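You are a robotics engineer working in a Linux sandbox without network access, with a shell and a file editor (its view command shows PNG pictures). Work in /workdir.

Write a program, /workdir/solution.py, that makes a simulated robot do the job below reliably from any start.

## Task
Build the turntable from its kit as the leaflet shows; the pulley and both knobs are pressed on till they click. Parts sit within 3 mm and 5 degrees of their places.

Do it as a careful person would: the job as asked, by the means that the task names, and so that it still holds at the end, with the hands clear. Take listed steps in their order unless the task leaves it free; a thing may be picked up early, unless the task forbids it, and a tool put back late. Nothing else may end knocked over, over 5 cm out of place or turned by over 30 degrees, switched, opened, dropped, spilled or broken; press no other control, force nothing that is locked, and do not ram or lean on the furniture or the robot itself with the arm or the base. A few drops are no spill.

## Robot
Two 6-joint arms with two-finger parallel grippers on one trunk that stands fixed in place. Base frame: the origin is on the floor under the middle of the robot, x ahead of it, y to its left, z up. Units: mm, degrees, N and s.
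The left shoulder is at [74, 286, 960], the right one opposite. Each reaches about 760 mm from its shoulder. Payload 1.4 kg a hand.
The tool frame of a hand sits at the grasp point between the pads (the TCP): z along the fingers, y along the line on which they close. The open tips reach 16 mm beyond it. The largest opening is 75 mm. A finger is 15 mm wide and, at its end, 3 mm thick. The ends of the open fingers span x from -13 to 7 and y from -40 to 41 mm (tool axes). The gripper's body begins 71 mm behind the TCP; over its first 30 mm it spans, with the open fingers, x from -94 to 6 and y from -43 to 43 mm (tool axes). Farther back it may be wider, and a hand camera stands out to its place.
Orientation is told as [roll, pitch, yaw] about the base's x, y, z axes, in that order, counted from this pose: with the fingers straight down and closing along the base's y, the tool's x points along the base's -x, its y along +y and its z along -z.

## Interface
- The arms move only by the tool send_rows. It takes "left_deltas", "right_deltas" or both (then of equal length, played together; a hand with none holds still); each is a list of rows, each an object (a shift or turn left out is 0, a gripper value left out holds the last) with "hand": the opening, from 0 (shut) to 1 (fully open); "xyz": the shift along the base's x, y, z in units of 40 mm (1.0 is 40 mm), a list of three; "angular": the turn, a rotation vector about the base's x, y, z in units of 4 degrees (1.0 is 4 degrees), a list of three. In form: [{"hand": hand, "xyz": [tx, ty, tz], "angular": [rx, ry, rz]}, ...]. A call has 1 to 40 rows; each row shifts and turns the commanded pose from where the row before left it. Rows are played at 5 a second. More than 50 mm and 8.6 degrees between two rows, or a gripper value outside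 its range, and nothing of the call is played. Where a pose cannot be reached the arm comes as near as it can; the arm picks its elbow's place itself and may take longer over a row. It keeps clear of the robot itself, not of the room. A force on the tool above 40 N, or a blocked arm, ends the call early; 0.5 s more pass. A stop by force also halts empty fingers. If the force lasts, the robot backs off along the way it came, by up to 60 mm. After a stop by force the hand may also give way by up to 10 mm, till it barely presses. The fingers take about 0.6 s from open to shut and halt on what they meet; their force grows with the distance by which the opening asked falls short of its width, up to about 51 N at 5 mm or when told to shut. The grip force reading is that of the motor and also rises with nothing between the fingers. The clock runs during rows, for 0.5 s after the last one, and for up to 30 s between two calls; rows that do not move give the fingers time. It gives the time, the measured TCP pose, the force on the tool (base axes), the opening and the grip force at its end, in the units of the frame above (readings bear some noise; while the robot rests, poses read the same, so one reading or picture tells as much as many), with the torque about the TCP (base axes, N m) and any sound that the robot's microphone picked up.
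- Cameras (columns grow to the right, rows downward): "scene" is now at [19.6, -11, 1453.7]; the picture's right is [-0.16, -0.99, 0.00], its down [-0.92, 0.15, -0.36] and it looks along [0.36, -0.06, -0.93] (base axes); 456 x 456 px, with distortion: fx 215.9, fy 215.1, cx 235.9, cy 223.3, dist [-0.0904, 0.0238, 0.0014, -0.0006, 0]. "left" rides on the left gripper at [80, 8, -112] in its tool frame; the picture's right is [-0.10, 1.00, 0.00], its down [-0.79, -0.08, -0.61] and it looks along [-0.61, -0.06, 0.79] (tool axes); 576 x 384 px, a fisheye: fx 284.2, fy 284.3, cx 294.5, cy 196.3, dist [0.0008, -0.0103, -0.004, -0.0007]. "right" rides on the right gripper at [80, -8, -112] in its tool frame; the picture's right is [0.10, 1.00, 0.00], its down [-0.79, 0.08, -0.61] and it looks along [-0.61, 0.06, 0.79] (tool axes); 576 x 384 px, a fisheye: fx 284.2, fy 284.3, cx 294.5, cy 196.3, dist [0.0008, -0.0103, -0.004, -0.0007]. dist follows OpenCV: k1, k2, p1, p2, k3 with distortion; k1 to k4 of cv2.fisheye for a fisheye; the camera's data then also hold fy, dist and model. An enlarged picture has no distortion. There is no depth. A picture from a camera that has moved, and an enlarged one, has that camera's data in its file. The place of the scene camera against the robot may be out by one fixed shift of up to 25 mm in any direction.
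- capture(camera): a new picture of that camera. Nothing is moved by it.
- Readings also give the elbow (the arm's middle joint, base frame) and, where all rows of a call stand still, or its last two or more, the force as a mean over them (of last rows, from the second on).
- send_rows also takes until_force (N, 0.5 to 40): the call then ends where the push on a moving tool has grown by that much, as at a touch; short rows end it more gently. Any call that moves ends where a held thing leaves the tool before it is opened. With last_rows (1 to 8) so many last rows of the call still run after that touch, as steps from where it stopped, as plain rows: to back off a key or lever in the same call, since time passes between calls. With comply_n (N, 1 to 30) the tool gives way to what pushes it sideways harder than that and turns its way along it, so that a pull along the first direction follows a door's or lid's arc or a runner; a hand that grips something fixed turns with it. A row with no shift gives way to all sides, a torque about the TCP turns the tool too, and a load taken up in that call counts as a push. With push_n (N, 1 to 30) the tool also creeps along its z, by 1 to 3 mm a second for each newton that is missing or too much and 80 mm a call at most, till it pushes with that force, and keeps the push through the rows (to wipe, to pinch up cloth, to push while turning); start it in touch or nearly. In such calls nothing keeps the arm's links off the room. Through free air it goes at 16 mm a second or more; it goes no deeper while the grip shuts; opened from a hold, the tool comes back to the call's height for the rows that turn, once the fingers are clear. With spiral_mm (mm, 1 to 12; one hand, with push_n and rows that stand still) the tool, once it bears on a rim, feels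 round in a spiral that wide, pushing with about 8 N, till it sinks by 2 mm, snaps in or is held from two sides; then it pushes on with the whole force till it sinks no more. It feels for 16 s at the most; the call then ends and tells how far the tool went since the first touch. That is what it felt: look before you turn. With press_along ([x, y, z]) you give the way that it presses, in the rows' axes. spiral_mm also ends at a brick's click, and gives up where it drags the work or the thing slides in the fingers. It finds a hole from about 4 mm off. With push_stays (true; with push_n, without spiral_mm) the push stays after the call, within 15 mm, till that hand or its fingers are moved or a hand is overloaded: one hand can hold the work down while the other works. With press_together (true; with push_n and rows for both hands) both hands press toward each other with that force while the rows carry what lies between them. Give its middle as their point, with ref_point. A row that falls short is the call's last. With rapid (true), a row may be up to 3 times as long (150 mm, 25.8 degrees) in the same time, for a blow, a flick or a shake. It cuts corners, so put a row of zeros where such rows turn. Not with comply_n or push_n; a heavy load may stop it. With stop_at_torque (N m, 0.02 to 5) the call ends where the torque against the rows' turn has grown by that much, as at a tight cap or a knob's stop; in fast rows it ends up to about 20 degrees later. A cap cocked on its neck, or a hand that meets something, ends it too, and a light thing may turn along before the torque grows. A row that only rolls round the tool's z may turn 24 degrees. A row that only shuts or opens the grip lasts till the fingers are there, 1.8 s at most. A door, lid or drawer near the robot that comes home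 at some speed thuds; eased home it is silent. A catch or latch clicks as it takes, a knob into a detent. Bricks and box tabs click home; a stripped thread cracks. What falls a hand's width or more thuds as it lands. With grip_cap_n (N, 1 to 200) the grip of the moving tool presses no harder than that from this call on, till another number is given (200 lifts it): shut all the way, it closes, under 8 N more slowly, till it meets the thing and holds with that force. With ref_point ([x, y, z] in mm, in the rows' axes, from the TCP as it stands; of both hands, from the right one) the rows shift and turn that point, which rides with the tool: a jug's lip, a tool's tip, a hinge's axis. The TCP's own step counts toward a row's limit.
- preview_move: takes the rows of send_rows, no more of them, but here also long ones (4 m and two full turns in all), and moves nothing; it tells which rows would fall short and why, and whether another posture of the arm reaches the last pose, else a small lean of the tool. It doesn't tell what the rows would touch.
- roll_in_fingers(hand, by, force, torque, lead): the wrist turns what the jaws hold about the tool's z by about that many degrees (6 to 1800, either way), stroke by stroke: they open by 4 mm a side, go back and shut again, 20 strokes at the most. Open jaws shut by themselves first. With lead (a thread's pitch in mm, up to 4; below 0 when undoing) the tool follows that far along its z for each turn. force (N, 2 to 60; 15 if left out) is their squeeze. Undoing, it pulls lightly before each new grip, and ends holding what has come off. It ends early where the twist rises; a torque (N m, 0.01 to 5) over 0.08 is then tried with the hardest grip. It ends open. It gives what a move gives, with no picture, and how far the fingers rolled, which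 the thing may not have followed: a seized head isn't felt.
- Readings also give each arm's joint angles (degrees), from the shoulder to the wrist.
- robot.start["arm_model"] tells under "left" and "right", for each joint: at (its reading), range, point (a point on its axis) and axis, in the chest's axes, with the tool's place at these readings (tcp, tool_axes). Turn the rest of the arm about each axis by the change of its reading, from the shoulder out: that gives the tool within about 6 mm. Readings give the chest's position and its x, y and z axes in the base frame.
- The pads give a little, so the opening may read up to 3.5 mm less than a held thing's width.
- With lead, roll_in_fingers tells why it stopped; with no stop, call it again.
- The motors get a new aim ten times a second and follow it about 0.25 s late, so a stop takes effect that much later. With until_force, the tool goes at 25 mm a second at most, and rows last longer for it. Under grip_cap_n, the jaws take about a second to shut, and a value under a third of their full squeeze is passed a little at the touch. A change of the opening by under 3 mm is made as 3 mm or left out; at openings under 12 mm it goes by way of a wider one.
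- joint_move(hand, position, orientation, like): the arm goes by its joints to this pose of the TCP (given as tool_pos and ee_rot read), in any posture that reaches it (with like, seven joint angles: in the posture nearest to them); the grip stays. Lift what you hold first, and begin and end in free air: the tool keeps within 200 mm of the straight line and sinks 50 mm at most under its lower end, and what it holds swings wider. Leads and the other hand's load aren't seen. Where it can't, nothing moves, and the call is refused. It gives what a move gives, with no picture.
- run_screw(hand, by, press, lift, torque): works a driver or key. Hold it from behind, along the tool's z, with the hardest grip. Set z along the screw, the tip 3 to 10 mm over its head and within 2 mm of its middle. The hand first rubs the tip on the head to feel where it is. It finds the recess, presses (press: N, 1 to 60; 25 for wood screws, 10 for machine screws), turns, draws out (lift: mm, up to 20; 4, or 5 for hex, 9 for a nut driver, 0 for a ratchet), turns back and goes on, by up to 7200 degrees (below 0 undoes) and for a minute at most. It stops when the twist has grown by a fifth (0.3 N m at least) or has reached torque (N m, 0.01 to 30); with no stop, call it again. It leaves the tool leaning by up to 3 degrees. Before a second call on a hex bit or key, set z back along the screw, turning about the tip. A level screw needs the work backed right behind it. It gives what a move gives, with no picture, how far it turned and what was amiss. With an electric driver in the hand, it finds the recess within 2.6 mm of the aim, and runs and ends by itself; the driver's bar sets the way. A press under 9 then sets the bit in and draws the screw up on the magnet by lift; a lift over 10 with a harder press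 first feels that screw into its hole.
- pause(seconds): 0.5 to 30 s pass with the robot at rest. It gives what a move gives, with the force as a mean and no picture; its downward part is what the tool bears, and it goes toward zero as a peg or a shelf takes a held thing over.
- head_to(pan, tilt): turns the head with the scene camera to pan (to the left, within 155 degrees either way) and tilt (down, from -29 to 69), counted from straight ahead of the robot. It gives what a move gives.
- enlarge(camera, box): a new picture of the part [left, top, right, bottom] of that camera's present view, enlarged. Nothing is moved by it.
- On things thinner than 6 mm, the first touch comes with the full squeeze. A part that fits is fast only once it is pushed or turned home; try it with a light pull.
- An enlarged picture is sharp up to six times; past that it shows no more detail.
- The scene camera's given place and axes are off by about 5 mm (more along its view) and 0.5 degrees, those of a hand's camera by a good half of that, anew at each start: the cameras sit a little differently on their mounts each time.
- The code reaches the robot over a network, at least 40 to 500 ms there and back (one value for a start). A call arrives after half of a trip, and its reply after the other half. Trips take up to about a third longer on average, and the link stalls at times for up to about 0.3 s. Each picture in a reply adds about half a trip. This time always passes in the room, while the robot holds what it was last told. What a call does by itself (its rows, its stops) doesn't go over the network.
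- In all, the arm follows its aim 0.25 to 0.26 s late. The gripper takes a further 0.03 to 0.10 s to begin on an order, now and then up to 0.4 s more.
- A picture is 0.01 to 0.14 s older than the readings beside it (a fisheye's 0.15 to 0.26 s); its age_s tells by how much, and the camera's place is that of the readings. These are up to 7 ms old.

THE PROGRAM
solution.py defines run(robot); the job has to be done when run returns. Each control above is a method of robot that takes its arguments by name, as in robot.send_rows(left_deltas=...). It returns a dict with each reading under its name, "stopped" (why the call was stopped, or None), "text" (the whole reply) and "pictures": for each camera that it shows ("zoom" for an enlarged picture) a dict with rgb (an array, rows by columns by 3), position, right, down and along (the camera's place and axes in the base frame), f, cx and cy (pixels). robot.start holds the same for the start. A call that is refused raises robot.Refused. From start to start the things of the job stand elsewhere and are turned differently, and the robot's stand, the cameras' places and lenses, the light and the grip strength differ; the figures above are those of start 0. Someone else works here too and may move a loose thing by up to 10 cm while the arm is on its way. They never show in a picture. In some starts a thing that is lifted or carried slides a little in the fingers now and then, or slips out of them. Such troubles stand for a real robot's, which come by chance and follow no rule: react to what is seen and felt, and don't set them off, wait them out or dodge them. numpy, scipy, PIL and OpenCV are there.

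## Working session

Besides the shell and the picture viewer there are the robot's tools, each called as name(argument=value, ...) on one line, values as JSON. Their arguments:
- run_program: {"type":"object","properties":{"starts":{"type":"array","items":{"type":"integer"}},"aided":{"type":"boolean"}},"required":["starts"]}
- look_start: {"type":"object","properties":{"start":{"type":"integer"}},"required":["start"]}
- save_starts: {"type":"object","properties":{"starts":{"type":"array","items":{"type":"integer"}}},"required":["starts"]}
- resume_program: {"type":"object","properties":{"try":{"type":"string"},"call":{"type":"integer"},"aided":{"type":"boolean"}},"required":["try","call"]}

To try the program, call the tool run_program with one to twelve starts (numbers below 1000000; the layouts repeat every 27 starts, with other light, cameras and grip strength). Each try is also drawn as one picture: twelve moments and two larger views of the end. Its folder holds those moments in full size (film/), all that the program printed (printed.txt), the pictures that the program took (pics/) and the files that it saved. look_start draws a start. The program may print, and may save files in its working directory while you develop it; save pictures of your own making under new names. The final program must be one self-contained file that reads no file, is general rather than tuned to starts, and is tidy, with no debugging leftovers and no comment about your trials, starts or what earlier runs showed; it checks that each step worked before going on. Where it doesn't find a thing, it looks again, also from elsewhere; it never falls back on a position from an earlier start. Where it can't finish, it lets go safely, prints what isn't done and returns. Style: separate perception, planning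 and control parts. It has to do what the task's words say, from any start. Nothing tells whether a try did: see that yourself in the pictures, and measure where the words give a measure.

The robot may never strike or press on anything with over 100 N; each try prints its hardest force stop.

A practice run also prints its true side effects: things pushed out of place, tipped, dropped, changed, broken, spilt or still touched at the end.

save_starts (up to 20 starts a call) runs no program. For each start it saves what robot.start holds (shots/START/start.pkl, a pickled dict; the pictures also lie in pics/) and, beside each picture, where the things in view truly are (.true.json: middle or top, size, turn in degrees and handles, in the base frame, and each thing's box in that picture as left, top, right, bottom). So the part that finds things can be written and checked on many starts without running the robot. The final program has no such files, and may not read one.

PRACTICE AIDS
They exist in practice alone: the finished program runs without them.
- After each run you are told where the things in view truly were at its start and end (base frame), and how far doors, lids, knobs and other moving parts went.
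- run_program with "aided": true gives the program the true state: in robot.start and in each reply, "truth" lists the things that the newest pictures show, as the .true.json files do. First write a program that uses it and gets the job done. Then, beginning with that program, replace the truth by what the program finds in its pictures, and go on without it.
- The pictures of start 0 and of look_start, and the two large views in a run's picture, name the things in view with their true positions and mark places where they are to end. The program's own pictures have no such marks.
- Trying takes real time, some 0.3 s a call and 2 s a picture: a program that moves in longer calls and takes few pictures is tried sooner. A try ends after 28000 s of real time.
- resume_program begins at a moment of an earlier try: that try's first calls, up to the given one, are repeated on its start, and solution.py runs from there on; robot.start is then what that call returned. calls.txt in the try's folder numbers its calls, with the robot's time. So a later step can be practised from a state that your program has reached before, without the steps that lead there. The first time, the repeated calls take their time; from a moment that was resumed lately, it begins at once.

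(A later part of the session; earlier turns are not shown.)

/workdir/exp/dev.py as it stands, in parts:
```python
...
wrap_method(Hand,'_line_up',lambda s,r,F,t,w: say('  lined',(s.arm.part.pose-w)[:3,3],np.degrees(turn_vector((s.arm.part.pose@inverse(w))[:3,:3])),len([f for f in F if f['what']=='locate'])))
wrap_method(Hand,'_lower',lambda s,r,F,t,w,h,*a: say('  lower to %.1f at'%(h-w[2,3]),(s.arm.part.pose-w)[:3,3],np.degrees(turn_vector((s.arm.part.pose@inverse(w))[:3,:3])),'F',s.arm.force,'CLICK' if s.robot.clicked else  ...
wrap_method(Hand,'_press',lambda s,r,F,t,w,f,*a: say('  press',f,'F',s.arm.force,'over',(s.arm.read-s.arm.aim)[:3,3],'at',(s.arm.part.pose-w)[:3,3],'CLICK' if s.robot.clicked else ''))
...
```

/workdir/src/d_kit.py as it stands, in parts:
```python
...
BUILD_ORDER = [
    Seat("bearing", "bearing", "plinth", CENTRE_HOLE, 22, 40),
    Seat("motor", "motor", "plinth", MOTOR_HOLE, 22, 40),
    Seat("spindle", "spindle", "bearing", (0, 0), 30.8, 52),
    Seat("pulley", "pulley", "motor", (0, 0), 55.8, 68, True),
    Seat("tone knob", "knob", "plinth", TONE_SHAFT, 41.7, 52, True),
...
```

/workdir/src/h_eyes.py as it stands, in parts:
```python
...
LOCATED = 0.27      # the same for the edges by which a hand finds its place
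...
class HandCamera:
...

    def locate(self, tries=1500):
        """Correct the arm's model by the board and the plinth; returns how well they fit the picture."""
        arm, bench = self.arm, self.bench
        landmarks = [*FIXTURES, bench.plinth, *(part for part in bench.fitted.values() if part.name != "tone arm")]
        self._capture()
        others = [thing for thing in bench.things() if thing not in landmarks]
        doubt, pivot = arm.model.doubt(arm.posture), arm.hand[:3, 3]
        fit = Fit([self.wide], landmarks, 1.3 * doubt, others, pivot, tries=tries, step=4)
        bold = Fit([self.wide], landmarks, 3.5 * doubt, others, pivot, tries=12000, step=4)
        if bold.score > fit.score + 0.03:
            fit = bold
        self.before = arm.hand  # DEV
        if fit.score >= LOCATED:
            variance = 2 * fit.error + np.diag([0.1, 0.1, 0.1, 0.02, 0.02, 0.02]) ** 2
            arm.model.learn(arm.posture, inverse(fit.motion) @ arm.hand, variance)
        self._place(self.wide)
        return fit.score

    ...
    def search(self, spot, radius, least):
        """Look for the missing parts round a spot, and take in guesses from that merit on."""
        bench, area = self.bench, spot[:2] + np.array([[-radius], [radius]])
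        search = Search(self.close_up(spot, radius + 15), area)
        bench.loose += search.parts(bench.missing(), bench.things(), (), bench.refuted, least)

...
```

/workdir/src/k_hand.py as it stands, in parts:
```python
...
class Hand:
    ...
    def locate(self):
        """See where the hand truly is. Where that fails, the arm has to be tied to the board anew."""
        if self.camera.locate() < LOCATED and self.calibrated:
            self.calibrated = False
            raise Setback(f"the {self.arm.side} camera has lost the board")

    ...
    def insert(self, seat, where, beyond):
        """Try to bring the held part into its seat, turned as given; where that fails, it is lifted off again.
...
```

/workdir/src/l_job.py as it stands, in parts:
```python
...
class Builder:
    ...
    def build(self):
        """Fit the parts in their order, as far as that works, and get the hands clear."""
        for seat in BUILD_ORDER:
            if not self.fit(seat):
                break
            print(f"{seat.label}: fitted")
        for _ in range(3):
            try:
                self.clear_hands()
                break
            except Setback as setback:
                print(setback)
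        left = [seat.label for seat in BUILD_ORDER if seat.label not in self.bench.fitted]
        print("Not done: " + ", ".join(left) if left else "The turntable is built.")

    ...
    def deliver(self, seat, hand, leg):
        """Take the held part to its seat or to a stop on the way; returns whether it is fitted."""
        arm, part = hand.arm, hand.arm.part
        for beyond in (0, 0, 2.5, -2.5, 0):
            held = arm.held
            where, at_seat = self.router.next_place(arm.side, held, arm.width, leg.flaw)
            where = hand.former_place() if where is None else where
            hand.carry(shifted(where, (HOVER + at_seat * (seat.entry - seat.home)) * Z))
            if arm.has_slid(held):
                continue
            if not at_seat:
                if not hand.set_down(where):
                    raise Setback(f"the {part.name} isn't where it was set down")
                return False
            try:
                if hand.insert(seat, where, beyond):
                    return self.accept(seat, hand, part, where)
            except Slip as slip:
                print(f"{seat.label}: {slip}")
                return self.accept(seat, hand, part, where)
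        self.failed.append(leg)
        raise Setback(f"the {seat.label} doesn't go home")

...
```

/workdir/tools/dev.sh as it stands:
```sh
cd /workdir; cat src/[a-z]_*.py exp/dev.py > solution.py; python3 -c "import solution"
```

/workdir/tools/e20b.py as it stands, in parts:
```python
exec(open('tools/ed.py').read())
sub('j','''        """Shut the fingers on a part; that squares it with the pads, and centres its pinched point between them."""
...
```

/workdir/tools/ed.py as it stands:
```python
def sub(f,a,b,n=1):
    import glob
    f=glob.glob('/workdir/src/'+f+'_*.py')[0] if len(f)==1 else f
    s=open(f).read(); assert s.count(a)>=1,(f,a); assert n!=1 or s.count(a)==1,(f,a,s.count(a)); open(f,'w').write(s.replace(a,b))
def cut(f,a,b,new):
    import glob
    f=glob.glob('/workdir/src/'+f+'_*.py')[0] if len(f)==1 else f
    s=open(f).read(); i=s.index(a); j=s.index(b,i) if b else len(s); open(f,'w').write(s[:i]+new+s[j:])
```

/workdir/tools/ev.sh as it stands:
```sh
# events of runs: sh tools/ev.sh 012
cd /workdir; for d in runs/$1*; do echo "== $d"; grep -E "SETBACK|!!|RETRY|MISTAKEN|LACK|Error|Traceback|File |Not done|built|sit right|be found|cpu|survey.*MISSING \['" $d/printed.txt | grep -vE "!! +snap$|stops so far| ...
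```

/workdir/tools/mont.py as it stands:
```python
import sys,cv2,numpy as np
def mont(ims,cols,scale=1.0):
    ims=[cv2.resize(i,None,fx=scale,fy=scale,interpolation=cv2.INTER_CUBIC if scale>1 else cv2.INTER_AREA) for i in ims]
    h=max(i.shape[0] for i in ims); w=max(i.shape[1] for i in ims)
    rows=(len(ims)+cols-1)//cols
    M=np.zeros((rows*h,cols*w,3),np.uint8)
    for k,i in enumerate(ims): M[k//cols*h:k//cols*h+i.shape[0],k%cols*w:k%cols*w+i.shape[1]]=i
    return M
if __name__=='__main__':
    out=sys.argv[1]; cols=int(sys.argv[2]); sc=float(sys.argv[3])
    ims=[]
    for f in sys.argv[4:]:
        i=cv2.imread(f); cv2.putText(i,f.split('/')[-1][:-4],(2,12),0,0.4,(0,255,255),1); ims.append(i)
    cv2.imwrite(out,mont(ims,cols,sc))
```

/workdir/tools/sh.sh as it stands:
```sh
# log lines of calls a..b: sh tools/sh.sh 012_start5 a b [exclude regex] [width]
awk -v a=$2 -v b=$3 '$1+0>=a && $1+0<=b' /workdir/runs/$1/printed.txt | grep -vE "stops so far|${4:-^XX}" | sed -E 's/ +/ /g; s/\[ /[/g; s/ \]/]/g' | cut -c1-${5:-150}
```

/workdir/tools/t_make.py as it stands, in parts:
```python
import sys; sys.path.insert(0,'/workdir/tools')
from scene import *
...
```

```bash
cd /workdir && cat > tools/rim.py <<'EOF'
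import sys,re,glob; sys.path.insert(0,'/workdir/tools')
from lib import *
from collections import defaultdict
S=defaultdict(list)
for f in sorted(sum([glob.glob(f'runs/{r}*/printed.txt') for r in sys.argv[1:]],[])):
    k=0; tries=[]
    for l in open(f):
        if l.endswith(': fitted\n'):
            S[BUILD_ORDER[k].label].append((f.split('/')[1].replace('_start','/')[1:],tries)); k+=1; tries=[]
        elif '  lined' in l: tries.append([])
        elif '  next' in l and tries and tries[-1] is not None: tries.append(None)
        elif 'lower to' in l and tries and tries[-1] is not None:
            v=re.search(r'at \[([^\]]*)\]',l)[1].split(); s=BUILD_ORDER[k]
            tries[-1].append(float(v[2])+s.home-s.entry)
for label,L in S.items():
    out=[]; first=0
    for run,T in L:
        T=[t for t in T if t]
        if len(T)==1 and (len(T[0])<2 or T[0][1]<-4): first+=1; continue
        out.append(run+':'+'|'.join('%.1f x%d'%(t[0],sum(h>-4 for h in t)) for t in T))
    print(label,'%d/%d'%(first,len(L)),'  '.join(out))
EOF
python tools/rim.py 016 017 018 019
```

```text
bearing 24/24 
motor 22/23 16/28:-4.2 x0|-5.3 x0
spindle 21/23 16/28:-0.3 x3  19/48:-0.2 x2
pulley 19/20 19/58:-1.5 x6|-1.6 x6|-1.6 x6|-1.5 x6|-1.5 x6|-3.3 x1
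tone knob 19/20 18/41:0.7 x4
volume knob 18/20 18/43:0.1 x3  19/44:0.4 x6|-6.3 x0
idler 19/20 18/43:0.5 x5
platter 20/20 
mat 20/20 
rest 14/20 17/31:-1.9 x3  17/36:-1.0 x6|-1.4 x6|-5.4 x0  18/44:-0.6 x2  19/44:-1.3 x3  19/49:-1.7 x6|-4.2 x0  19/51:-1.6 x6|-4.6 x0
pillar 18/20 18/41:-4.0 x0|-3.1 x1  19/45:-1.1 x5
tone arm 19/19 
weight 19/19 
ring 19/19 
```

```bash
cd /workdir && python - <<'EOF'
exec(open('tools/ed.py').read())
sub('l','(0, 0, 2.5, -2.5, 0)','(0, 1.3, 0, 2.6, -1.5)')
EOF
sh tools/sh.sh 019_start58 885 925 'zzz' 150 | head -50; grep -c "lost the board" runs/01[6-9]*/printed.txt | grep -v ":0"
```

```text
 886 1325 loc #1183 0.76,0.76/575 [21. -320.8 43.3] d [-0.2 -1.1 -0.3] 0.3 F [1.3 -1.2 -0.4] gap 24.8
 887 1325 held #1185 0.85,0.85/274 [-3.4 0.1 21.1] ax[20.4 0.3] at [20.1 -316.9 22.3] t0.5
 887 1325 next [-37.8 132.6 80.5] t0.0 lean 20 True 0.0s
 890 1342 loc #1187 0.57,0.57/1474 [-44.4 131.9 133.5] d [-4. 1.5 -2.1] 1.0 F [1.1 2.3 -0.8] gap 24.8
 892 1344 loc #1189 0.58,0.58/1424 [-47.8 130.1 125.8] d [-3.4 1.4 -0.9] 0.5 F [0.5 1.1 -0.4] gap 24.8
 893 1344 held #1191 0.82,0.83/274 [-3.3 0.1 21.] ax[20.3 0.3] at [-43.8 129.1 104.9] t0.4
 894 1344 seat #1193 0.61/185 [-37.5 132.3 80.5] [0.3 -0.2]
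 896 1348 loc #1194 0.58,0.58/1396 [-46. 132.3 122.5] d [-3.5 0.7 0.1] 0.2 F [-0.6 -1. -0.6] gap 24.8
 897 1348 held #1196 0.83,0.83/274 [-3.3 0.1 21.] ax[20.4 0.3] at [-42. 131.5 101.6] t0.4
 899 1351 loc #1198 0.57,0.57/1387 [-40.4 128.3 121.] d [3.6 -2.6 0.3] 0.4 F [-1.1 -0.4 -0.6] gap 24.8
 900 1351 held #1200 0.81,0.81/274 [-3.3 0.1 21.] ax[20.2 0.2] at [-36.2 127.4 100.2] t0.5
 902 1354 loc #1202 0.20,0.24/1474 [-44.5 127.6 118.2] d [0. 0. 0.] 0.0 F [0.7 1. -0.1] gap 24.8
 902 1354 SETBACK the right camera has lost the board
 903 1356 next [-165. -44.2 0.] t0.0 lean 20 False 10.1s
 905 1373 loc #1204 0.63,0.63/684 [-157.4 -44.3 42.1] d [6. -2.6 -0.8] 0.6 F [0.6 -0.6 -1.1] gap 24.4
 907 1375 loc #1206 0.63,0.63/684 [-163.1 -40.3 35.3] d [1.8 -1.3 -0.1] 0.2 F [-0.5 0.2 -0.2] gap 24.4
 908 1375 held #1208 0.80,0.80/258 [-3.4 0.1 21.] ax[20.6 0.4] at [-164. -44.4 14.4] t0.4
 910 1379 loc #1210 0.63,0.63/618 [-164. -39.5 24.9] d [0.9 -0.9 0.2] 0.2 F [-0.5 -1.7 -0.2] gap 24.4
 911 1379 held #1212 0.86,0.86/260 [-3.2 0.1 20.9] ax[20.4 0.4] at [-165. -43.6 4.3] t0.1
 913 1382 loc #1214 0.63,0.63/585 [-164.1 -39.7 21.] d [0.6 0. 0.5] 0.1 F [-0.1 0.8 2.6] gap 24.4
 914 1382 held #1216 0.86,0.86/259 [-3.3 0.1 20.8] ax[20.8 0.4] at [-165. -43.8 0.4] t0.4
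 914 1382 lower to -1.5 at [0. 0.4 0.4] [0.4 -0.1 0.1] F [-0.1 0.8 2.6] 
 918 1388 loc #1218 0.64,0.64/749 [-165.5 -41.5 43.1] d [1.1 -0.7 -1.2] 0.2 F [0. 0. -0.7] gap 41.6
 919 1388 track True #1221 0.90,0.86/242 [-165.8 -44.7 0.] t0.0 free [-165.8 -44.7 0.7] t0.6
 919 1388 kinds ring 0.83 knob 0.41
 919 1388 inspect True #1220 0.90,0.90,0.86/242 ring [-165.8 -44.7 0.] t0.0
runs/019_start58/printed.txt:2
```

```bash
cd /workdir && python - <<'EOF'
exec(open('tools/ed.py').read())
sub('h','def locate(self, tries=1500):','def locate(self, tries=1500, boldness=3.5):')
sub('h','landmarks, 3.5 * doubt','landmarks, boldness * doubt')
sub('k','''        if self.camera.locate() < LOCATED and self.calibrated:''','''        if self.camera.locate() < LOCATED and self.calibrated and self.camera.locate(12000, 6) < LOCATED:''')
EOF
sh tools/dev.sh; cp -r src bak/src_020; sed -n 1,40p tools/plans.py; OMP_NUM_THREADS=1 timeout 500 python tools/plans.py 3 2>&1 | tail -20 | cut -c1-200
```

```text
import sys; sys.path.insert(0,'/workdir/tools')
from lib import *
def sim(s,only=None):
    L,B=pickle.load(open(f'/workdir/layouts/{s}.pkl','rb')); b=Bench()
    b.plinth=Thing(PLINTH,L[0][1],'plinth'); b.leaflet=Thing(LEAFLET,L[-1][1],'leaflet'); b.trunk=Thing(TRUNK,pose(None,(0,0,960)-B),'trunk')
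    b.loose=[Thing(SHAPES[n],p,n) for n,p in L[1:-1]]; eye=np.array([20,0,1450])-B
    b.loose=[settled(t,unit(t.middle-eye)) or t for t in b.loose]
    M={h:ArmModel(np.add((0,0,960),r)) for h,r in ARM_ROOTS.items()}
    for m in M.values(): m.base=pose(None,-B)
    H={h:m.hand_at(Hand.PARKED*(np.sign(m.root[1]+B[1]),1,1,1,1,np.sign(m.root[1]+B[1]))) for h,m in M.items()}; out=[]; t0=time.time()
    for seat in BUILD_ORDER:
        P=[p for p in b.loose if p.name==seat.kind]; o=seat.label.replace(' ','')[:6]+':'
        if P and (not only or seat.label in only):
            p=P[0]
            for k in range(5):
                R=Router(seat.kind,b.place_of(seat),seat.entry-seat.home+12,M,b.obstacles(p)); leg=R.first_leg(p,H,0.6)
                if np.isinf(leg.cost): o+='FAIL'; break
                p.pose=leg.part; LH=leg.part@leg.grip; held=inverse(leg.grip); w,seated=R.next_place(leg.side,held,leg.width); g=w@inverse(held)
                G=shifted(g,(seat.entry-seat.home+12 if seated else 12)*Z); tag=''
                for S,G,gap,load,O in ((H[leg.side],raised(M[leg.side],LH,max(35,p.top+30-LH[2,3])),opening_for(LH,leg.width,b.obstacles(p),28),np.zeros((0,3)),b.obstacles()),(shifted(LH,LIFT*Z),G,leg.width,apply(held,p.shape.hull),b.obstacles(p))):
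                    F=Pathfinder(M[leg.side],gap,load,O); top=F.across(S,G)[-1]; dev=np.array(straight(top,G,5)); dev=np.abs(M[leg.side].hand_at(M[leg.side].posture_for(dev)[0])-dev).max()
                    for d in range(2,12):
                        S=top=F.next_stop(S,top,G,d)
                        if S is G: break
                    tag+="'"*(d-2)+'/'+('DEV%.0f'%dev if dev>1 else '')+('LACK%.0f%s'%(F.lack,min(O,key=lambda o:o.distance(F.info[2][None])[0]).name[:6]) if F.lack>1 else '')+('^%d'%F.info[1] if F.info[1]>90 else '')
                o+=('%.0f='%leg.cost if k==0 else '')+'%s%.0f>%.0f'%(leg.side[0].upper(),angle_between(LH[:3,2],-Z),angle_between(g[:3,2],-Z))+tag
                if seated: break
                t=angle_between(w[:3,2],Z); o+='(t%.0f)'%t if t>1 else ','; p.pose=w
                if 1<t<45: p.pose=pose(None,p.middle*(1,1,0))
            out.append(o)
        if P: b.loose.remove(P[0])
        b.fitted[seat.label]=Thing(SHAPES[seat.kind],b.place_of(seat),seat.kind)
    print(s,'%.0fs'%(time.time()-t0),' '.join(out),flush=True)
if __name__=='__main__': sim(int(sys.argv[1]),sys.argv[2:])
Traceback (most recent call last):
  File "/workdir/tools/plans.py", line 34, in <module>
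    if __name__=='__main__': sim(int(sys.argv[1]),sys.argv[2:])
                             ~~~^^^^^^^^^^^^^^^^^^^^^^^^^^^^^^^
  File "/workdir/tools/plans.py", line 18, in sim
    p.pose=leg.part; LH=leg.part@leg.grip; held=inverse(leg.grip); w,seated=R.next_place(leg.side,held,leg.width); g=w@inverse(held)
                                                                            ~~~~~~~~~~~~^^^^^^^^^^^^^^^^^^^^^^^^^
TypeError: Router.next_place() missing 1 required positional argument: 'flaw'
```

```bash
cd /workdir && sed -i "s/R.next_place(leg.side,held,leg.width)/R.next_place(leg.side,held,leg.width,leg.flaw)/; s/+tag$/+tag+('FLAW%.0f'%leg.flaw if leg.flaw else '')/" tools/plans.py && (seq 0 23 | OMP_NUM_THREADS=1 timeout 570 xargs -P2 -I{} python tools/plans.py {} > /tmp/plans.txt 2>&1); wc -l /tmp/plans.txt; awk '{o=""; for(i=3;i<=NF;i++) if($i ~ /FLAW|FAIL/) o=o" "$i; if(o!="") print $1,$2,o}' /tmp/plans.txt
```

```text
38 /tmp/plans.txt
```

```bash
cd /workdir && cut -c1-220 /tmp/plans.txt | head -40; diff -r src bak/src_020 && echo same
```

```text
0 5s bearin:2=R0>0/'/ motor:5=R25>25/''/ spindl:1=R5>5/'/ pulley:3=R25>25/'/ tonekn:1=R0>0/'/ idler:4=R20>20/'/ platte:3=L10>10/'/ mat:3=L15>15/'/ rest:1=R0>0/'/ pillar:1=R0>0/'/ tonear:1=R5>5/'/ weight:1=R5>5/'/ ring:2=
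1 16s bearin:4=L20>20/'/ motor:5=R25>25/''/ spindl:3=R25>25/'/ pulley:3=R25>25/'/ tonekn:2=R0>0/'/ volume:4=R35>35'/'/ idler:6=R35>35/'/ platte:4=L0>0/'/ mat:6=L40>40/'/ rest:12=R10>10/'/,L35>35/'/ pillar:4=L35>35/'/ ton
2 20s bearin:4=R20>20/'/ motor:8=R50>50/''/ spindl:3=R25>25/'/ pulley:2=L15>15/'/ tonekn:2=L15>15/'/ volume:13=R11>50/'/(t30)L0>0/'/ idler:7=R45>45/'/ platte:3=L5>5/'/ mat:5=L30>30/'/ rest:1=R0>0/'/ pillar:5=R45>45/'/ to
3 11s bearin:5=R25>25/'/ motor:7=R40>40/''/ spindl:2=L20>20/'/ pulley:4=R35>35/'/ tonekn:13=R23>35/'/^105,L30>30/'/ volume:2=R5>5/'/ idler:8=R45>45/'/ platte:4=L15>15/'/ mat:5=L35>35/'/ rest:1=R10>10/'/ pillar:1=R0>0/'/ 
5 6s bearin:2=R0>0/'/ motor:6=R35>35/''/ spindl:1=R0>0/'/ pulley:5=R23>35/'/ tonekn:1=R0>0/'/ volume:1=R0>0/'/ idler:5=R30>30/'/ platte:3=L0>0/'/ mat:2=L5>5/'/ rest:1=R0>0/'/ pillar:1=R5>5/'/ tonear:1=R5>5/'/ weight:1=R0
6 5s bearin:3=R0>0/'/ motor:4=L15>15/''/ spindl:3=R25>25/'/ pulley:5=R45>45/'/ tonekn:1=L5>5/'/ volume:2=R0>0/'/ idler:4=R35>35/'/ platte:3=L10>10/'/ mat:4=L20>20/'/ rest:1=R0>0/'/ pillar:7=L50>50/'/ tonear:2=R15>15/'/ w
4 15s bearin:4=R10>10/'/ motor:2=R0>0/''/ spindl:2=R20>20/'/ pulley:1=R0>0/'/ tonekn:3=R0>30/'/ volume:10=R0>0/'/,L35>35/'/ idler:5=R30>30/'/ platte:5=L25>25/'/ mat:5=L35>35/'/ rest:10=R60>60/'/ pillar:3=R30>30/'/ tonear
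7 4s bearin:7=R24>60'/'/ motor:7=R40>40/''/ spindl:3=R30>30/'/ pulley:4=R35>35/'/ tonekn:7=L50>50/'/ volume:5=R40>40/'/ idler:9=R50>50/'/ platte:5=L30>30/'/ mat:5=L35>35/'/ rest:1=R10>10/'/ pillar:1=R0>0/'/ tonear:4=R20>
8 8s bearin:4=R15>15/'/ motor:7=R35>35/''/ spindl:3=R25>25/'/ pulley:4=R30>30/'/ tonekn:7=R45>45'/'/ volume:6=R45>45/'/ idler:8=R35>35/'/ platte:8=L45>45/'/ mat:7=L45>45/'/ rest:1=R10>10/'/ pillar:4=R35>35/'/ tonear:11=R
10 23s bearin:4=R20>20/'/ motor:6=L35>35/''/ spindl:3=R25>25/'/ pulley:7=R41>50/'/ tonekn:3=L25>25/'/ volume:4=R35>35/'/ idler:5=L25>25/'/ platte:3=L5>5/'/ mat:4=L20>20/'/ rest:1=R0>0/'/ pillar:20=R46>45''/'/LACK13whatev
9 37s bearin:4=R20>20/'/ motor:3=L5>5/''/ spindl:3=R25>25/'/ pulley:14=R21>45/'/(t20)L0>0'/'/ tonekn:3=R30>30/'/ volume:1=R0>0/'/ idler:3=L0>0'/'/ platte:2=L0>0/'/ mat:3=L15>15/'/ rest:1=R0>0/'/ pillar:2=L20>20/'/ tonear
12 9s bearin:3=R5>5/'/ motor:8=R45>45/''/ spindl:2=R10>10/'/ pulley:4=R30>30/'/ tonekn:3=R17>45/'/ volume:2=R5>5'/'/ idler:17=R6>30/'/,L45>45/'/ platte:5=L20>20/'/ mat:4=L25>25/'/ rest:1=R0>0/'/ pillar:3=R35>35/'/ tonear
11 24s bearin:2=R0>0/'/ motor:4=L20>20/''/ spindl:1=R0>0/'/ pulley:2=R20>20/'/ tonekn:1=R5>5/'/ volume:14=R18>40/'/(t30)R0>0/'/ idler:3=R0>0/'/ platte:4=L5>5/'/ mat:4=L20>20/'/ rest:1=R0>0/'/ pillar:1=R0>0/'/ tonear:1=R5
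13 19s bearin:2=L0>0/'/ motor:8=R39>50/''/ spindl:20=L18>14/'/(t104)L34>70/'/ pulley:5=L35>35''/'/ tonekn:1=R0>0/'/ volume:2=R15>15/'/ idler:6=R35>35/'/ platte:3=L10>10/'/ mat:4=L24>30/'/ rest:1=R0>0/'/ pillar:1=R0>0/'/ 
Traceback (most recent call last):
  File "/workdir/tools/plans.py", line 34, in <module>
    if __name__=='__main__': sim(int(sys.argv[1]),sys.argv[2:])
                             ~~~^^^^^^^^^^^^^^^^^^^^^^^^^^^^^^^
  File "/workdir/tools/plans.py", line 4, in sim
    L,B=pickle.load(open(f'/workdir/layouts/{s}.pkl','rb')); b=Bench()
                    ~~~~^^^^^^^^^^^^^^^^^^^^^^^^^^^^^^^^^^
FileNotFoundError: [Errno 2] No such file or directory: '/workdir/layouts/15.pkl'
14 15s bearin:5=R30>30/'/ motor:2=R0>0/''/ spindl:3=L25>25/'/ pulley:1=R5>5/'/ tonekn:5=R40>40/'/ volume:11=R27>5/'/,L25>25/'/ idler:3=R5>5/'/ platte:5=L25>25/'/ mat:5=L30>30/'/ rest:7=R50>50/'/ pillar:3=R30>30/'/ tonear
16 5s bearin:3=R0>0/'/ motor:2=L0>0/''/ spindl:2=R5>5/'/ pulley:5=R37>45/'/ tonekn:3=R20>20/'/ volume:5=R35>50/'/ idler:6=R35>35/'/ platte:2=L0>0/'/ mat:3=L0>0/'/ rest:1=R0>0/'/ pillar:1=R0>0/'/ tonear:2=R10>10/'/ weight
17 13s bearin:4=R25>25/'/ motor:6=R40>40/''/ spindl:3=R25>25/'/ pulley:1=R0>0/'/ tonekn:3=R25>25/'/ volume:9=R0>0/'/,L20>20/'/ idler:5=R23>45/'/ platte:3=L5>5/'/ mat:6=L40>40/'/ rest:9=R10>10/'/,L20>20/'/ pillar:4=R40>40
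18 23s bearin:2=R0>0/'/ motor:5=R30>30/''/ spindl:1=R5>5/'/ pulley:6=R19>25/'/ tonekn:1=R5>5/'/ volume:1=R0>0/'/ idler:5=R25>25/'/ platte:4=L15>15/'/ mat:4=L25>25/'/ rest:1=R0>0/'/ pillar:17=R41>40/'/(t90)R30>60/'/ tonea
19 23s bearin:2=R0>0/'/ motor:16=R10>0/'/(t90)R40>50/''/ spindl:2=R20>20/'/ pulley:3=R20>30/'/ tonekn:1=R0>0/'/ volume:2=R0>0/'/ idler:4=R25>25/'/ platte:4=L5>5/'/ mat:3=L10>10/'/ rest:1=R0>0/'/ pillar:3=R30>30/'/ tonear
20 14s bearin:6=R40>40/'/ motor:9=R0>0/'/,L15>15/''/ spindl:4=R40>40/'/ pulley:14=R36>50/'/,L15>15/'/ tonekn:2=L16>10/'/ volume:6=R37>65/'/ idler:3=L11>20/'/ platte:2=L0>0/'/ mat:5=L30>30/'/ rest:2=R15>15/'/ pillar:2=L20
Traceback (most recent call last):
  File "/workdir/tools/plans.py", line 34, in <module>
    if __name__=='__main__': sim(int(sys.argv[1]),sys.argv[2:])
                             ~~~^^^^^^^^^^^^^^^^^^^^^^^^^^^^^^^
  File "/workdir/tools/plans.py", line 4, in sim
    L,B=pickle.load(open(f'/workdir/layouts/{s}.pkl','rb')); b=Bench()
                    ~~~~^^^^^^^^^^^^^^^^^^^^^^^^^^^^^^^^^^
FileNotFoundError: [Errno 2] No such file or directory: '/workdir/layouts/22.pkl'
21 5s bearin:5=R30>30/'/ motor:6=R35>35/''/ spindl:10=R33>70/'/ pulley:4=R30>40/'/ tonekn:2=R5>5/'/ volume:1=R0>0'/'/ idler:3=R12>35/'/ platte:2=L0>0/'/ mat:5=L30>30/'/ rest:1=R0>0/'/ pillar:3=R35>35/'/ tonear:2=R5>5/'/ 
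23 5s bearin:2=R0>0/'/ motor:4=R20>20/''/ spindl:1=R0>0/'/ pulley:2=R20>20/'/ tonekn:3=R25>25/'/ volume:1=R0>0/'/ idler:4=R15>15/'/ platte:3=L0>0/'/ mat:4=L25>25/'/ rest:4=R40>40/'/ pillar:5=R40>40/'/ tonear:5=R45>45/'/ 
same
```

run_program(starts=[53,79,80,106,54,55])

```text
start 53: the program ran to its end; ended at 1244 s after 800 calls; force stops 0; side effects: none; picture: runs/020_start53/film.png
truly, at the start (base frame, mm): turntable plinth middle [515.0, 100.0, 797.0], turned -90.0 degrees; brass bearing middle [355.0, -132.0, 774.0], turned 60.0 degrees; steel spindle middle [352.0, 161.0, 793.0], turned -165.0 degrees; spoked platter middle [445.0, 400.0, 766.0], turned -90.0 degrees; cork mat middle [660.0, 415.0, 766.0], turned -163.0 degrees; record weight middle [350.0, -7.0, 772.0], turned -7.0 degrees; blue motor middle [554.0, -268.0, 782.0], turned 160.0 degrees; idler wheel middle [501.0, -351.0, 761.0], turned 90.0 degrees; arm pillar middle [683.0, -124.0, 796.0], turned -171.0 degrees; arm rest middle [550.0, -170.0, 793.0], turned -90.0 degrees; tone arm middle [636.0, -203.0, 771.0], turned 0.0 degrees; counterweight ring middle [595.0, -349.0, 762.0], turned -16.0 degrees; cream knob middle [696.0, -252.0, 767.0], turned -87.0 degrees; cream knob middle [410.0, -290.0, 767.0], turned 132.0 degrees; turntable kit board middle [535.0, 100.0, 766.0], turned -90.0 degrees
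truly, at the end (base frame, mm): turntable plinth middle [515.0, 100.0, 797.0], turned -90.0 degrees; spoked platter middle [503.0, 135.0, 822.0], turned 2.0 degrees; cork mat middle [504.0, 135.0, 836.0], turned 162.0 degrees; record weight middle [504.0, 135.0, 857.0], turned 63.0 degrees; blue motor middle [600.0, 210.0, 804.0], turned -119.0 degrees; idler wheel middle [576.0, 207.0, 822.0], turned -122.0 degrees; arm pillar middle [577.0, -8.0, 818.0], turned -169.0 degrees; arm rest middle [495.0, -8.0, 815.0], turned -90.0 degrees; tone arm middle [515.0, -15.0, 845.0], turned -89.0 degrees; counterweight ring middle [609.0, -7.0, 846.0], turned 57.0 degrees; brass pulley middle [600.0, 210.0, 823.0], turned 10.0 degrees; cream knob middle [423.0, 28.0, 809.0], turned -37.0 degrees; cream knob middle [423.0, 228.0, 809.0], turned 172.0 degrees

start 79: the program ran to its end; ended at 1526 s after 964 calls; force stops 0; side effects: none; picture: runs/020_start79/film.png
truly, at the start (base frame, mm): turntable plinth middle [465.0, 50.0, 797.0], turned -90.0 degrees; brass bearing middle [299.0, 83.0, 774.0], turned 133.0 degrees; steel spindle middle [344.0, -375.0, 793.0], turned -31.0 degrees; spoked platter middle [395.0, 350.0, 766.0], turned -90.0 degrees; cork mat middle [585.0, 374.0, 766.0], turned 96.0 degrees; record weight middle [312.0, -283.0, 772.0], turned 9.0 degrees; blue motor middle [637.0, -143.0, 782.0], turned -76.0 degrees; idler wheel middle [297.0, -106.0, 764.0], turned 108.0 degrees; arm pillar middle [439.0, -226.0, 796.0], turned 166.0 degrees; arm rest middle [500.0, -220.0, 793.0], turned -90.0 degrees; tone arm middle [596.0, -288.0, 771.0], turned -154.0 degrees; counterweight ring middle [285.0, -196.0, 762.0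], turned 176.0 degrees; brass pulley middle [275.0, -168.0, 757.0], turned 92.0 degrees; cream knob middle [348.0, -157.0, 767.0], turned -63.0 degrees; cream knob middle [414.0, -147.0, 767.0], turned 118.0 degrees; turntable kit board middle [485.0, 50.0, 766.0], turned -90.0 degrees
truly, at the end (base frame, mm): turntable plinth middle [465.0, 50.0, 797.0], turned -90.0 degrees; spoked platter middle [452.0, 84.0, 822.0], turned 179.0 degrees; cork mat middle [453.0, 85.0, 836.0], turned 106.0 degrees; record weight middle [453.0, 85.0, 857.0], turned 51.0 degrees; idler wheel middle [525.0, 157.0, 822.0], turned -143.0 degrees; arm pillar middle [527.0, -57.0, 818.0], turned -173.0 degrees; arm rest middle [446.0, -57.0, 815.0], turned -90.0 degrees; tone arm middle [464.0, -64.0, 845.0], turned -89.0 degrees; counterweight ring middle [558.0, -57.0, 846.0], turned -60.0 degrees; brass pulley middle [550.0, 160.0, 823.0], turned -149.0 degrees; cream knob middle [373.0, 178.0, 809.0], turned 97.0 degrees; cream knob middle [373.0, -22.0, 809.0], turned 168.0 degrees

start 80: the program ran to its end; ended at 1198 s after 751 calls; force stops 0; side effects: none; picture: runs/020_start80/film.png
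truly, at the start (base frame, mm): turntable plinth middle [515.0, 100.0, 797.0], turned -90.0 degrees; brass bearing middle [355.0, -132.0, 774.0], turned 60.0 degrees; steel spindle middle [352.0, 161.0, 793.0], turned -165.0 degrees; spoked platter middle [445.0, 400.0, 766.0], turned -90.0 degrees; cork mat middle [660.0, 415.0, 766.0], turned -163.0 degrees; record weight middle [350.0, -7.0, 772.0], turned -7.0 degrees; blue motor middle [554.0, -268.0, 782.0], turned 160.0 degrees; idler wheel middle [501.0, -351.0, 761.0], turned 90.0 degrees; arm pillar middle [683.0, -124.0, 796.0], turned -171.0 degrees; arm rest middle [550.0, -170.0, 793.0], turned -90.0 degrees; tone arm middle [636.0, -203.0, 771.0], turned 0.0 degrees; counterweight ring middle [596.0, -349.0, 762.0], turned -16.0 degrees; cream knob middle [696.0, -252.0, 767.0], turned -87.0 degrees; cream knob middle [410.0, -290.0, 767.0], turned 132.0 degrees; turntable kit board middle [535.0, 100.0, 766.0], turned -90.0 degrees
truly, at the end (base frame, mm): turntable plinth middle [515.0, 100.0, 797.0], turned -90.0 degrees; spoked platter middle [503.0, 135.0, 822.0], turned 1.0 degrees; cork mat middle [504.0, 135.0, 836.0], turned 168.0 degrees; record weight middle [504.0, 135.0, 857.0], turned 63.0 degrees; blue motor middle [600.0, 210.0, 804.0], turned -120.0 degrees; idler wheel middle [575.0, 207.0, 822.0], turned -121.0 degrees; arm pillar middle [577.0, -7.0, 818.0], turned 179.0 degrees; arm rest middle [495.0, -8.0, 815.0], turned -90.0 degrees; tone arm middle [514.0, -15.0, 845.0], turned -89.0 degrees; counterweight ring middle [608.0, -6.0, 846.0], turned 84.0 degrees; brass pulley middle [600.0, 210.0, 823.0], turned -40.0 degrees; cream knob middle [423.0, 28.0, 809.0],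 turned -37.0 degrees; cream knob middle [423.0, 228.0, 809.0], turned 152.0 degrees

start 106: the program ran to its end; ended at 1417 s after 836 calls; force stops 0; side effects: none; picture: runs/020_start106/film.png
truly, at the start (base frame, mm): turntable plinth middle [465.0, 50.0, 797.0], turned -90.0 degrees; brass bearing middle [299.0, 83.0, 774.0], turned 133.0 degrees; steel spindle middle [344.0, -375.0, 793.0], turned -31.0 degrees; spoked platter middle [395.0, 350.0, 766.0], turned -90.0 degrees; cork mat middle [585.0, 374.0, 766.0], turned 96.0 degrees; record weight middle [312.0, -283.0, 772.0], turned 9.0 degrees; blue motor middle [637.0, -143.0, 782.0], turned -76.0 degrees; idler wheel middle [297.0, -106.0, 764.0], turned 108.0 degrees; arm pillar middle [439.0, -226.0, 796.0], turned 166.0 degrees; arm rest middle [500.0, -220.0, 793.0], turned -90.0 degrees; tone arm middle [596.0, -288.0, 771.0], turned -154.0 degrees; counterweight ring middle [285.0, -196.0, 762.0], turned 176.0 degrees; brass pulley middle [275.0, -168.0, 757.0], turned 92.0 degrees; cream knob middle [348.0, -157.0, 767.0], turned -63.0 degrees; cream knob middle [414.0, -147.0, 767.0], turned 118.0 degrees; turntable kit board middle [485.0, 50.0, 766.0], turned -90.0 degrees
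truly, at the end (base frame, mm): turntable plinth middle [465.0, 50.0, 797.0], turned -90.0 degrees; spoked platter middle [452.0, 84.0, 822.0], turned -180.0 degrees; cork mat middle [453.0, 85.0, 836.0], turned -163.0 degrees; record weight middle [453.0, 86.0, 857.0], turned 18.0 degrees; idler wheel middle [525.0, 156.0, 822.0], turned 118.0 degrees; arm pillar middle [527.0, -58.0, 818.0], turned -174.0 degrees; arm rest middle [445.0, -58.0, 815.0], turned -90.0 degrees; tone arm middle [464.0, -63.0, 845.0], turned -91.0 degrees; counterweight ring middle [559.0, -58.0, 846.0], turned -51.0 degrees; brass pulley middle [550.0, 160.0, 823.0], turned -149.0 degrees; cream knob middle [373.0, 178.0, 809.0], turned 97.0 degrees; cream knob middle [373.0, -22.0, 809.0], turned 168.0 degrees

start 54: the program ran to its end; ended at 768 s after 620 calls; force stops 0; side effects: none; picture: runs/020_start54/film.png
truly, at the start (base frame, mm): turntable plinth middle [415.0, -50.0, 797.0], turned -90.0 degrees; brass bearing middle [266.0, -79.0, 774.0], turned 109.0 degrees; steel spindle middle [363.0, -488.0, 793.0], turned -41.0 degrees; spoked platter middle [345.0, 250.0, 766.0], turned -90.0 degrees; cork mat middle [597.0, 272.0, 766.0], turned -176.0 degrees; record weight middle [303.0, -277.0, 772.0], turned 92.0 degrees; blue motor middle [593.0, -129.0, 782.0], turned 33.0 degrees; idler wheel middle [470.0, -474.0, 764.0], turned 28.0 degrees; arm pillar middle [358.0, -238.0, 796.0], turned 12.0 degrees; arm rest middle [450.0, -320.0, 793.0], turned -90.0 degrees; tone arm middle [536.0, -353.0, 771.0], turned 0.0 degrees; counterweight ring middle [591.0, -256.0, 766.0], turned 155.0 degrees; brass pulley middle [409.0, -369.0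, 767.0], turned -46.0 degrees; cream knob middle [251.0, -184.0, 767.0], turned -123.0 degrees; cream knob middle [488.0, -344.0, 767.0], turned -62.0 degrees; turntable kit board middle [435.0, -50.0, 766.0], turned -90.0 degrees
truly, at the end (base frame, mm): turntable plinth middle [415.0, -50.0, 797.0], turned -90.0 degrees; steel spindle middle [403.0, -15.0, 823.0], turned -10.0 degrees; spoked platter middle [403.0, -16.0, 822.0], turned 180.0 degrees; cork mat middle [403.0, -16.0, 836.0], turned 144.0 degrees; record weight middle [403.0, -15.0, 857.0], turned 72.0 degrees; blue motor middle [500.0, 60.0, 804.0], turned 33.0 degrees; idler wheel middle [475.0, 57.0, 822.0], turned 147.0 degrees; arm pillar middle [477.0, -158.0, 818.0], turned 63.0 degrees; arm rest middle [395.0, -158.0, 815.0], turned -90.0 degrees; tone arm middle [413.0, -164.0, 845.0], turned -90.0 degrees; counterweight ring middle [507.0, -157.0, 846.0], turned 114.0 degrees; brass pulley middle [500.0, 60.0, 823.0], turned -46.0 degrees; cream knob middle [323.0, 78.0, 809.0], turned -112.0 degrees; cream knob middle [323.0, -122.0, 809.0], turned -32.0 degrees

start 55: the program ran to its end; ended at 1109 s after 774 calls; force stops 0; side effects: none; picture: runs/020_start55/film.png
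truly, at the start (base frame, mm): turntable plinth middle [515.0, 83.0, 797.0], turned 6.0 degrees; brass bearing middle [442.0, -90.0, 774.0], turned -65.0 degrees; steel spindle middle [487.0, -276.0, 793.0], turned -51.0 degrees; spoked platter middle [445.0, 350.0, 766.0], turned -90.0 degrees; cork mat middle [712.0, 319.0, 766.0], turned -175.0 degrees; record weight middle [380.0, -327.0, 772.0], turned 136.0 degrees; blue motor middle [545.0, -268.0, 782.0], turned 166.0 degrees; idler wheel middle [687.0, -321.0, 764.0], turned 0.0 degrees; arm pillar middle [529.0, -88.0, 796.0], turned -110.0 degrees; arm rest middle [550.0, -220.0, 793.0], turned -90.0 degrees; tone arm middle [617.0, -238.0, 771.0], turned 170.0 degrees; counterweight ring middle [627.0, -400.0, 762.0], turned -123.0 degrees; brass pulley middle [382.0, -384.0, 767.0], turned 154.0 degrees; cream knob middle [379.0, -89.0, 767.0], turned 147.0 degrees; cream knob middle [372.0, -195.0, 767.0], turned -7.0 degrees; turntable kit board middle [535.0, 50.0, 766.0], turned -90.0 degrees
truly, at the end (base frame, mm): turntable plinth middle [515.0, 83.0, 797.0], turned 6.0 degrees; spoked platter middle [482.0, 66.0, 822.0], turned -173.0 degrees; cork mat middle [483.0, 66.0, 836.0], turned 152.0 degrees; record weight middle [483.0, 67.0, 857.0], turned -178.0 degrees; blue motor middle [397.0, 155.0, 804.0], turned 162.0 degrees; idler wheel middle [402.0, 131.0, 822.0], turned 64.0 degrees; arm pillar middle [616.0, 157.0, 818.0], turned -124.0 degrees; arm rest middle [625.0, 75.0, 815.0], turned 7.0 degrees; tone arm middle [629.0, 95.0, 845.0], turned 6.0 degrees; counterweight ring middle [613.0, 188.0, 846.0], turned -33.0 degrees; brass pulley middle [397.0, 155.0, 823.0], turned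 -160.0 degrees; cream knob middle [398.0, -22.0, 809.0], turned -176.0 degrees; cream knob middle [597.0, 0.0, 809.0], turned 39.0 degrees
```

```bash
cd /workdir && sh tools/ev.sh 020 170 30
```

```text
== runs/020_start106
179x322 !! row 3 (row 3: the arm would meet the robot's body; short by 9.0 mm and 0.0 degrees)
181x324 !! row 1 (row 1: the arm would meet the robot's body; short by 8.0 mm and 0.0 degrees)
183x325 !! row 1 (row 1: the arm would meet the robot's body; short by 4.0 mm and 0.0 degrees)
183x325 SETBACK the left hand didn't get where it was to go
205x402 !! row 3 (row 3: the arm would meet the robot's body; short by 10.0 mm and 0.0 degrees)
208x408 !! row 4 (row 4: the arm would meet the robot's body; short by 8.0 mm and 0.0 degrees)
210x410 !! row 1 (row 1: the arm would meet the robot's body; short by 8.0 mm and 0.0 degrees)
2x 214 413 !! row 1 (row 1: the arm would meet the robot's body; short by 27.0 mm and 0.0 degrees)
220x419 SETBACK the left hand didn't get where it was to go
239x482 !! row 5 (row 5: the arm would meet the robot's body; short by 5.0 mm and 0.0 degrees)
242x489 !! row 3 (row 3: the arm would meet the robot's body; short by 8.0 mm and 0.0 degrees)
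244x490 !! row 1 (row 1: the arm would meet the robot's body; short by 13.0 mm and 0.0 degrees)
248x494 !! row 1 (row 1: the arm would meet the robot's body; short by 24.0 mm and 0.0 degrees)
252x497 !! row 1 (row 1: the arm would meet the robot's body; short by 27.0 mm and 0.0 degrees)
256x501 !! row 1 (row 1: the arm would meet the robot's body; short by 30.0 mm and 0.0 degrees)
256x501 SETBACK the left hand didn't get where it was to go
276x568 !! row 4 (row 4: the arm would meet the robot's body; short by 10.0 mm and 0.0 degrees)
278x569 !! row 1 (row 1: the arm would meet the robot's body; short by 9.0 mm and 0.0 degrees)
280x571 !! row 1 (row 1: the arm would meet the robot's body; short by 3.0 mm and 0.0 degrees)
284x574 !! row 1 (row 1: the arm would meet the robot's body; short by 21.0 mm and 1.0 degrees)
284x574 SETBACK the left hand didn't get where it was to go
303x636 !! row 4 (row 4: the arm would meet the robot's body; short by 7.0 mm and 0.0 degrees)
306x642 !! row 4 (row 4: the arm would meet the robot's body; short by 10.0 mm and 0.0 degrees)
308x644 !! row 1 (row 1: the arm would meet the robot's body; short by 6.0 mm and 0.0 degrees)
312x647 !! row 1 (row 1: the arm would meet the robot's body; short by 23.0 mm and 0.0 degrees)
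316x651 !! row 1 (row 1: the arm would meet the robot's body; short by 26.0 mm and 0.0 degrees)
316x651 SETBACK the left hand didn't get where it was to go
The turntable is built.
836x1417 cpu 341
== runs/020_start53
230x417 SETBACK the pulley isn't where it was seen
302x542 !! stopped in row 5 (right hand): the held thing left the tool; the commanded 
303x543 SETBACK the knob slipped out of the fingers
The turntable is built.
800x1244 cpu 188
== runs/020_start54
2x 14 9 survey MISSING ['knob']
The turntable is built.
620x768 cpu 113
== runs/020_start55
315x453 SETBACK the idler isn't where it was seen
The turntable is built.
774x1109 cpu 135
== runs/020_start79
171x292 !! row 4 (row 4: the arm would meet the robot's body; short by 10.0 mm and 0.0 degrees)
173x294 !! row 2 (row 2: the arm would meet the robot's body; short by 4.0 mm and 0.0 degrees)
173x294 SETBACK the left hand didn't get where it was to go
197x364 !! row 3 (row 3: the arm would meet the robot's body; short by 7.0 mm and 0.0 degrees)
199x365 !! row 1 (row 1: the arm would meet the robot's body; short by 10.0 mm and 0.0 degrees)
203x368 !! row 1 (row 1: the arm would meet the robot's body; short by 19.0 mm and 0.0 degrees)
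205x370 SETBACK the left hand didn't get where it was to go
229x440 !! row 3 (row 3: the arm would meet the robot's body; short by 11.0 mm and 0.0 degrees)
231x441 !! row 1 (row 1: the arm would meet the robot's body; short by 10.0 mm and 0.0 degrees)
235x444 !! row 1 (row 1: the arm would meet the robot's body; short by 21.0 mm and 0.0 degrees)
239x448 !! row 1 (row 1: the arm would meet the robot's body; short by 24.0 mm and 0.0 degrees)
239x448 SETBACK the left hand didn't get where it was to go
263x517 !! row 3 (row 3: the arm would meet the robot's body; short by 7.0 mm and 0.0 degrees)
265x519 !! row 1 (row 1: the arm would meet the robot's body; short by 11.0 mm and 0.0 degrees)
269x522 !! row 1 (row 1: the arm would meet the robot's body; short by 19.0 mm and 0.0 degrees)
271x524 SETBACK the left hand didn't get where it was to go
295x593 !! row 3 (row 3: the arm would meet the robot's body; short by 10.0 mm and 0.0 degrees)
297x594 !! row 1 (row 1: the arm would meet the robot's body; short by 10.0 mm and 0.0 degrees)
301x597 !! row 1 (row 1: the arm would meet the robot's body; short by 18.0 mm and 2.0 degrees)
305x600 !! row 1 (row 1: the arm would meet the robot's body; short by 17.0 mm and 2.0 degrees)
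305x600 SETBACK the left hand didn't get where it was to go
326x664 !! row 2 (row 2: the arm would meet the robot's body; short by 5.0 mm and 0.0 degrees)
329x669 !! row 3 (row 3: the arm would meet the robot's body; short by 5.0 mm and 0.0 degrees)
331x670 !! row 1 (row 1: the arm would meet the robot's body; short by 11.0 mm and 0.0 degrees)
335x674 !! row 1 (row 1: the arm would meet the robot's body; short by 22.0 mm and 0.0 degrees)
339x677 !! row 1 (row 1: the arm would meet the robot's body; short by 24.0 mm and 0.0 degrees)
341x678 SETBACK the left hand didn't get where it was to go
699x1180 RETRY rest
806x1298 SETBACK the weight isn't where it was seen
900x1429 RETRY ring
== runs/020_start80
The turntable is built.
751x1198 cpu 155
```

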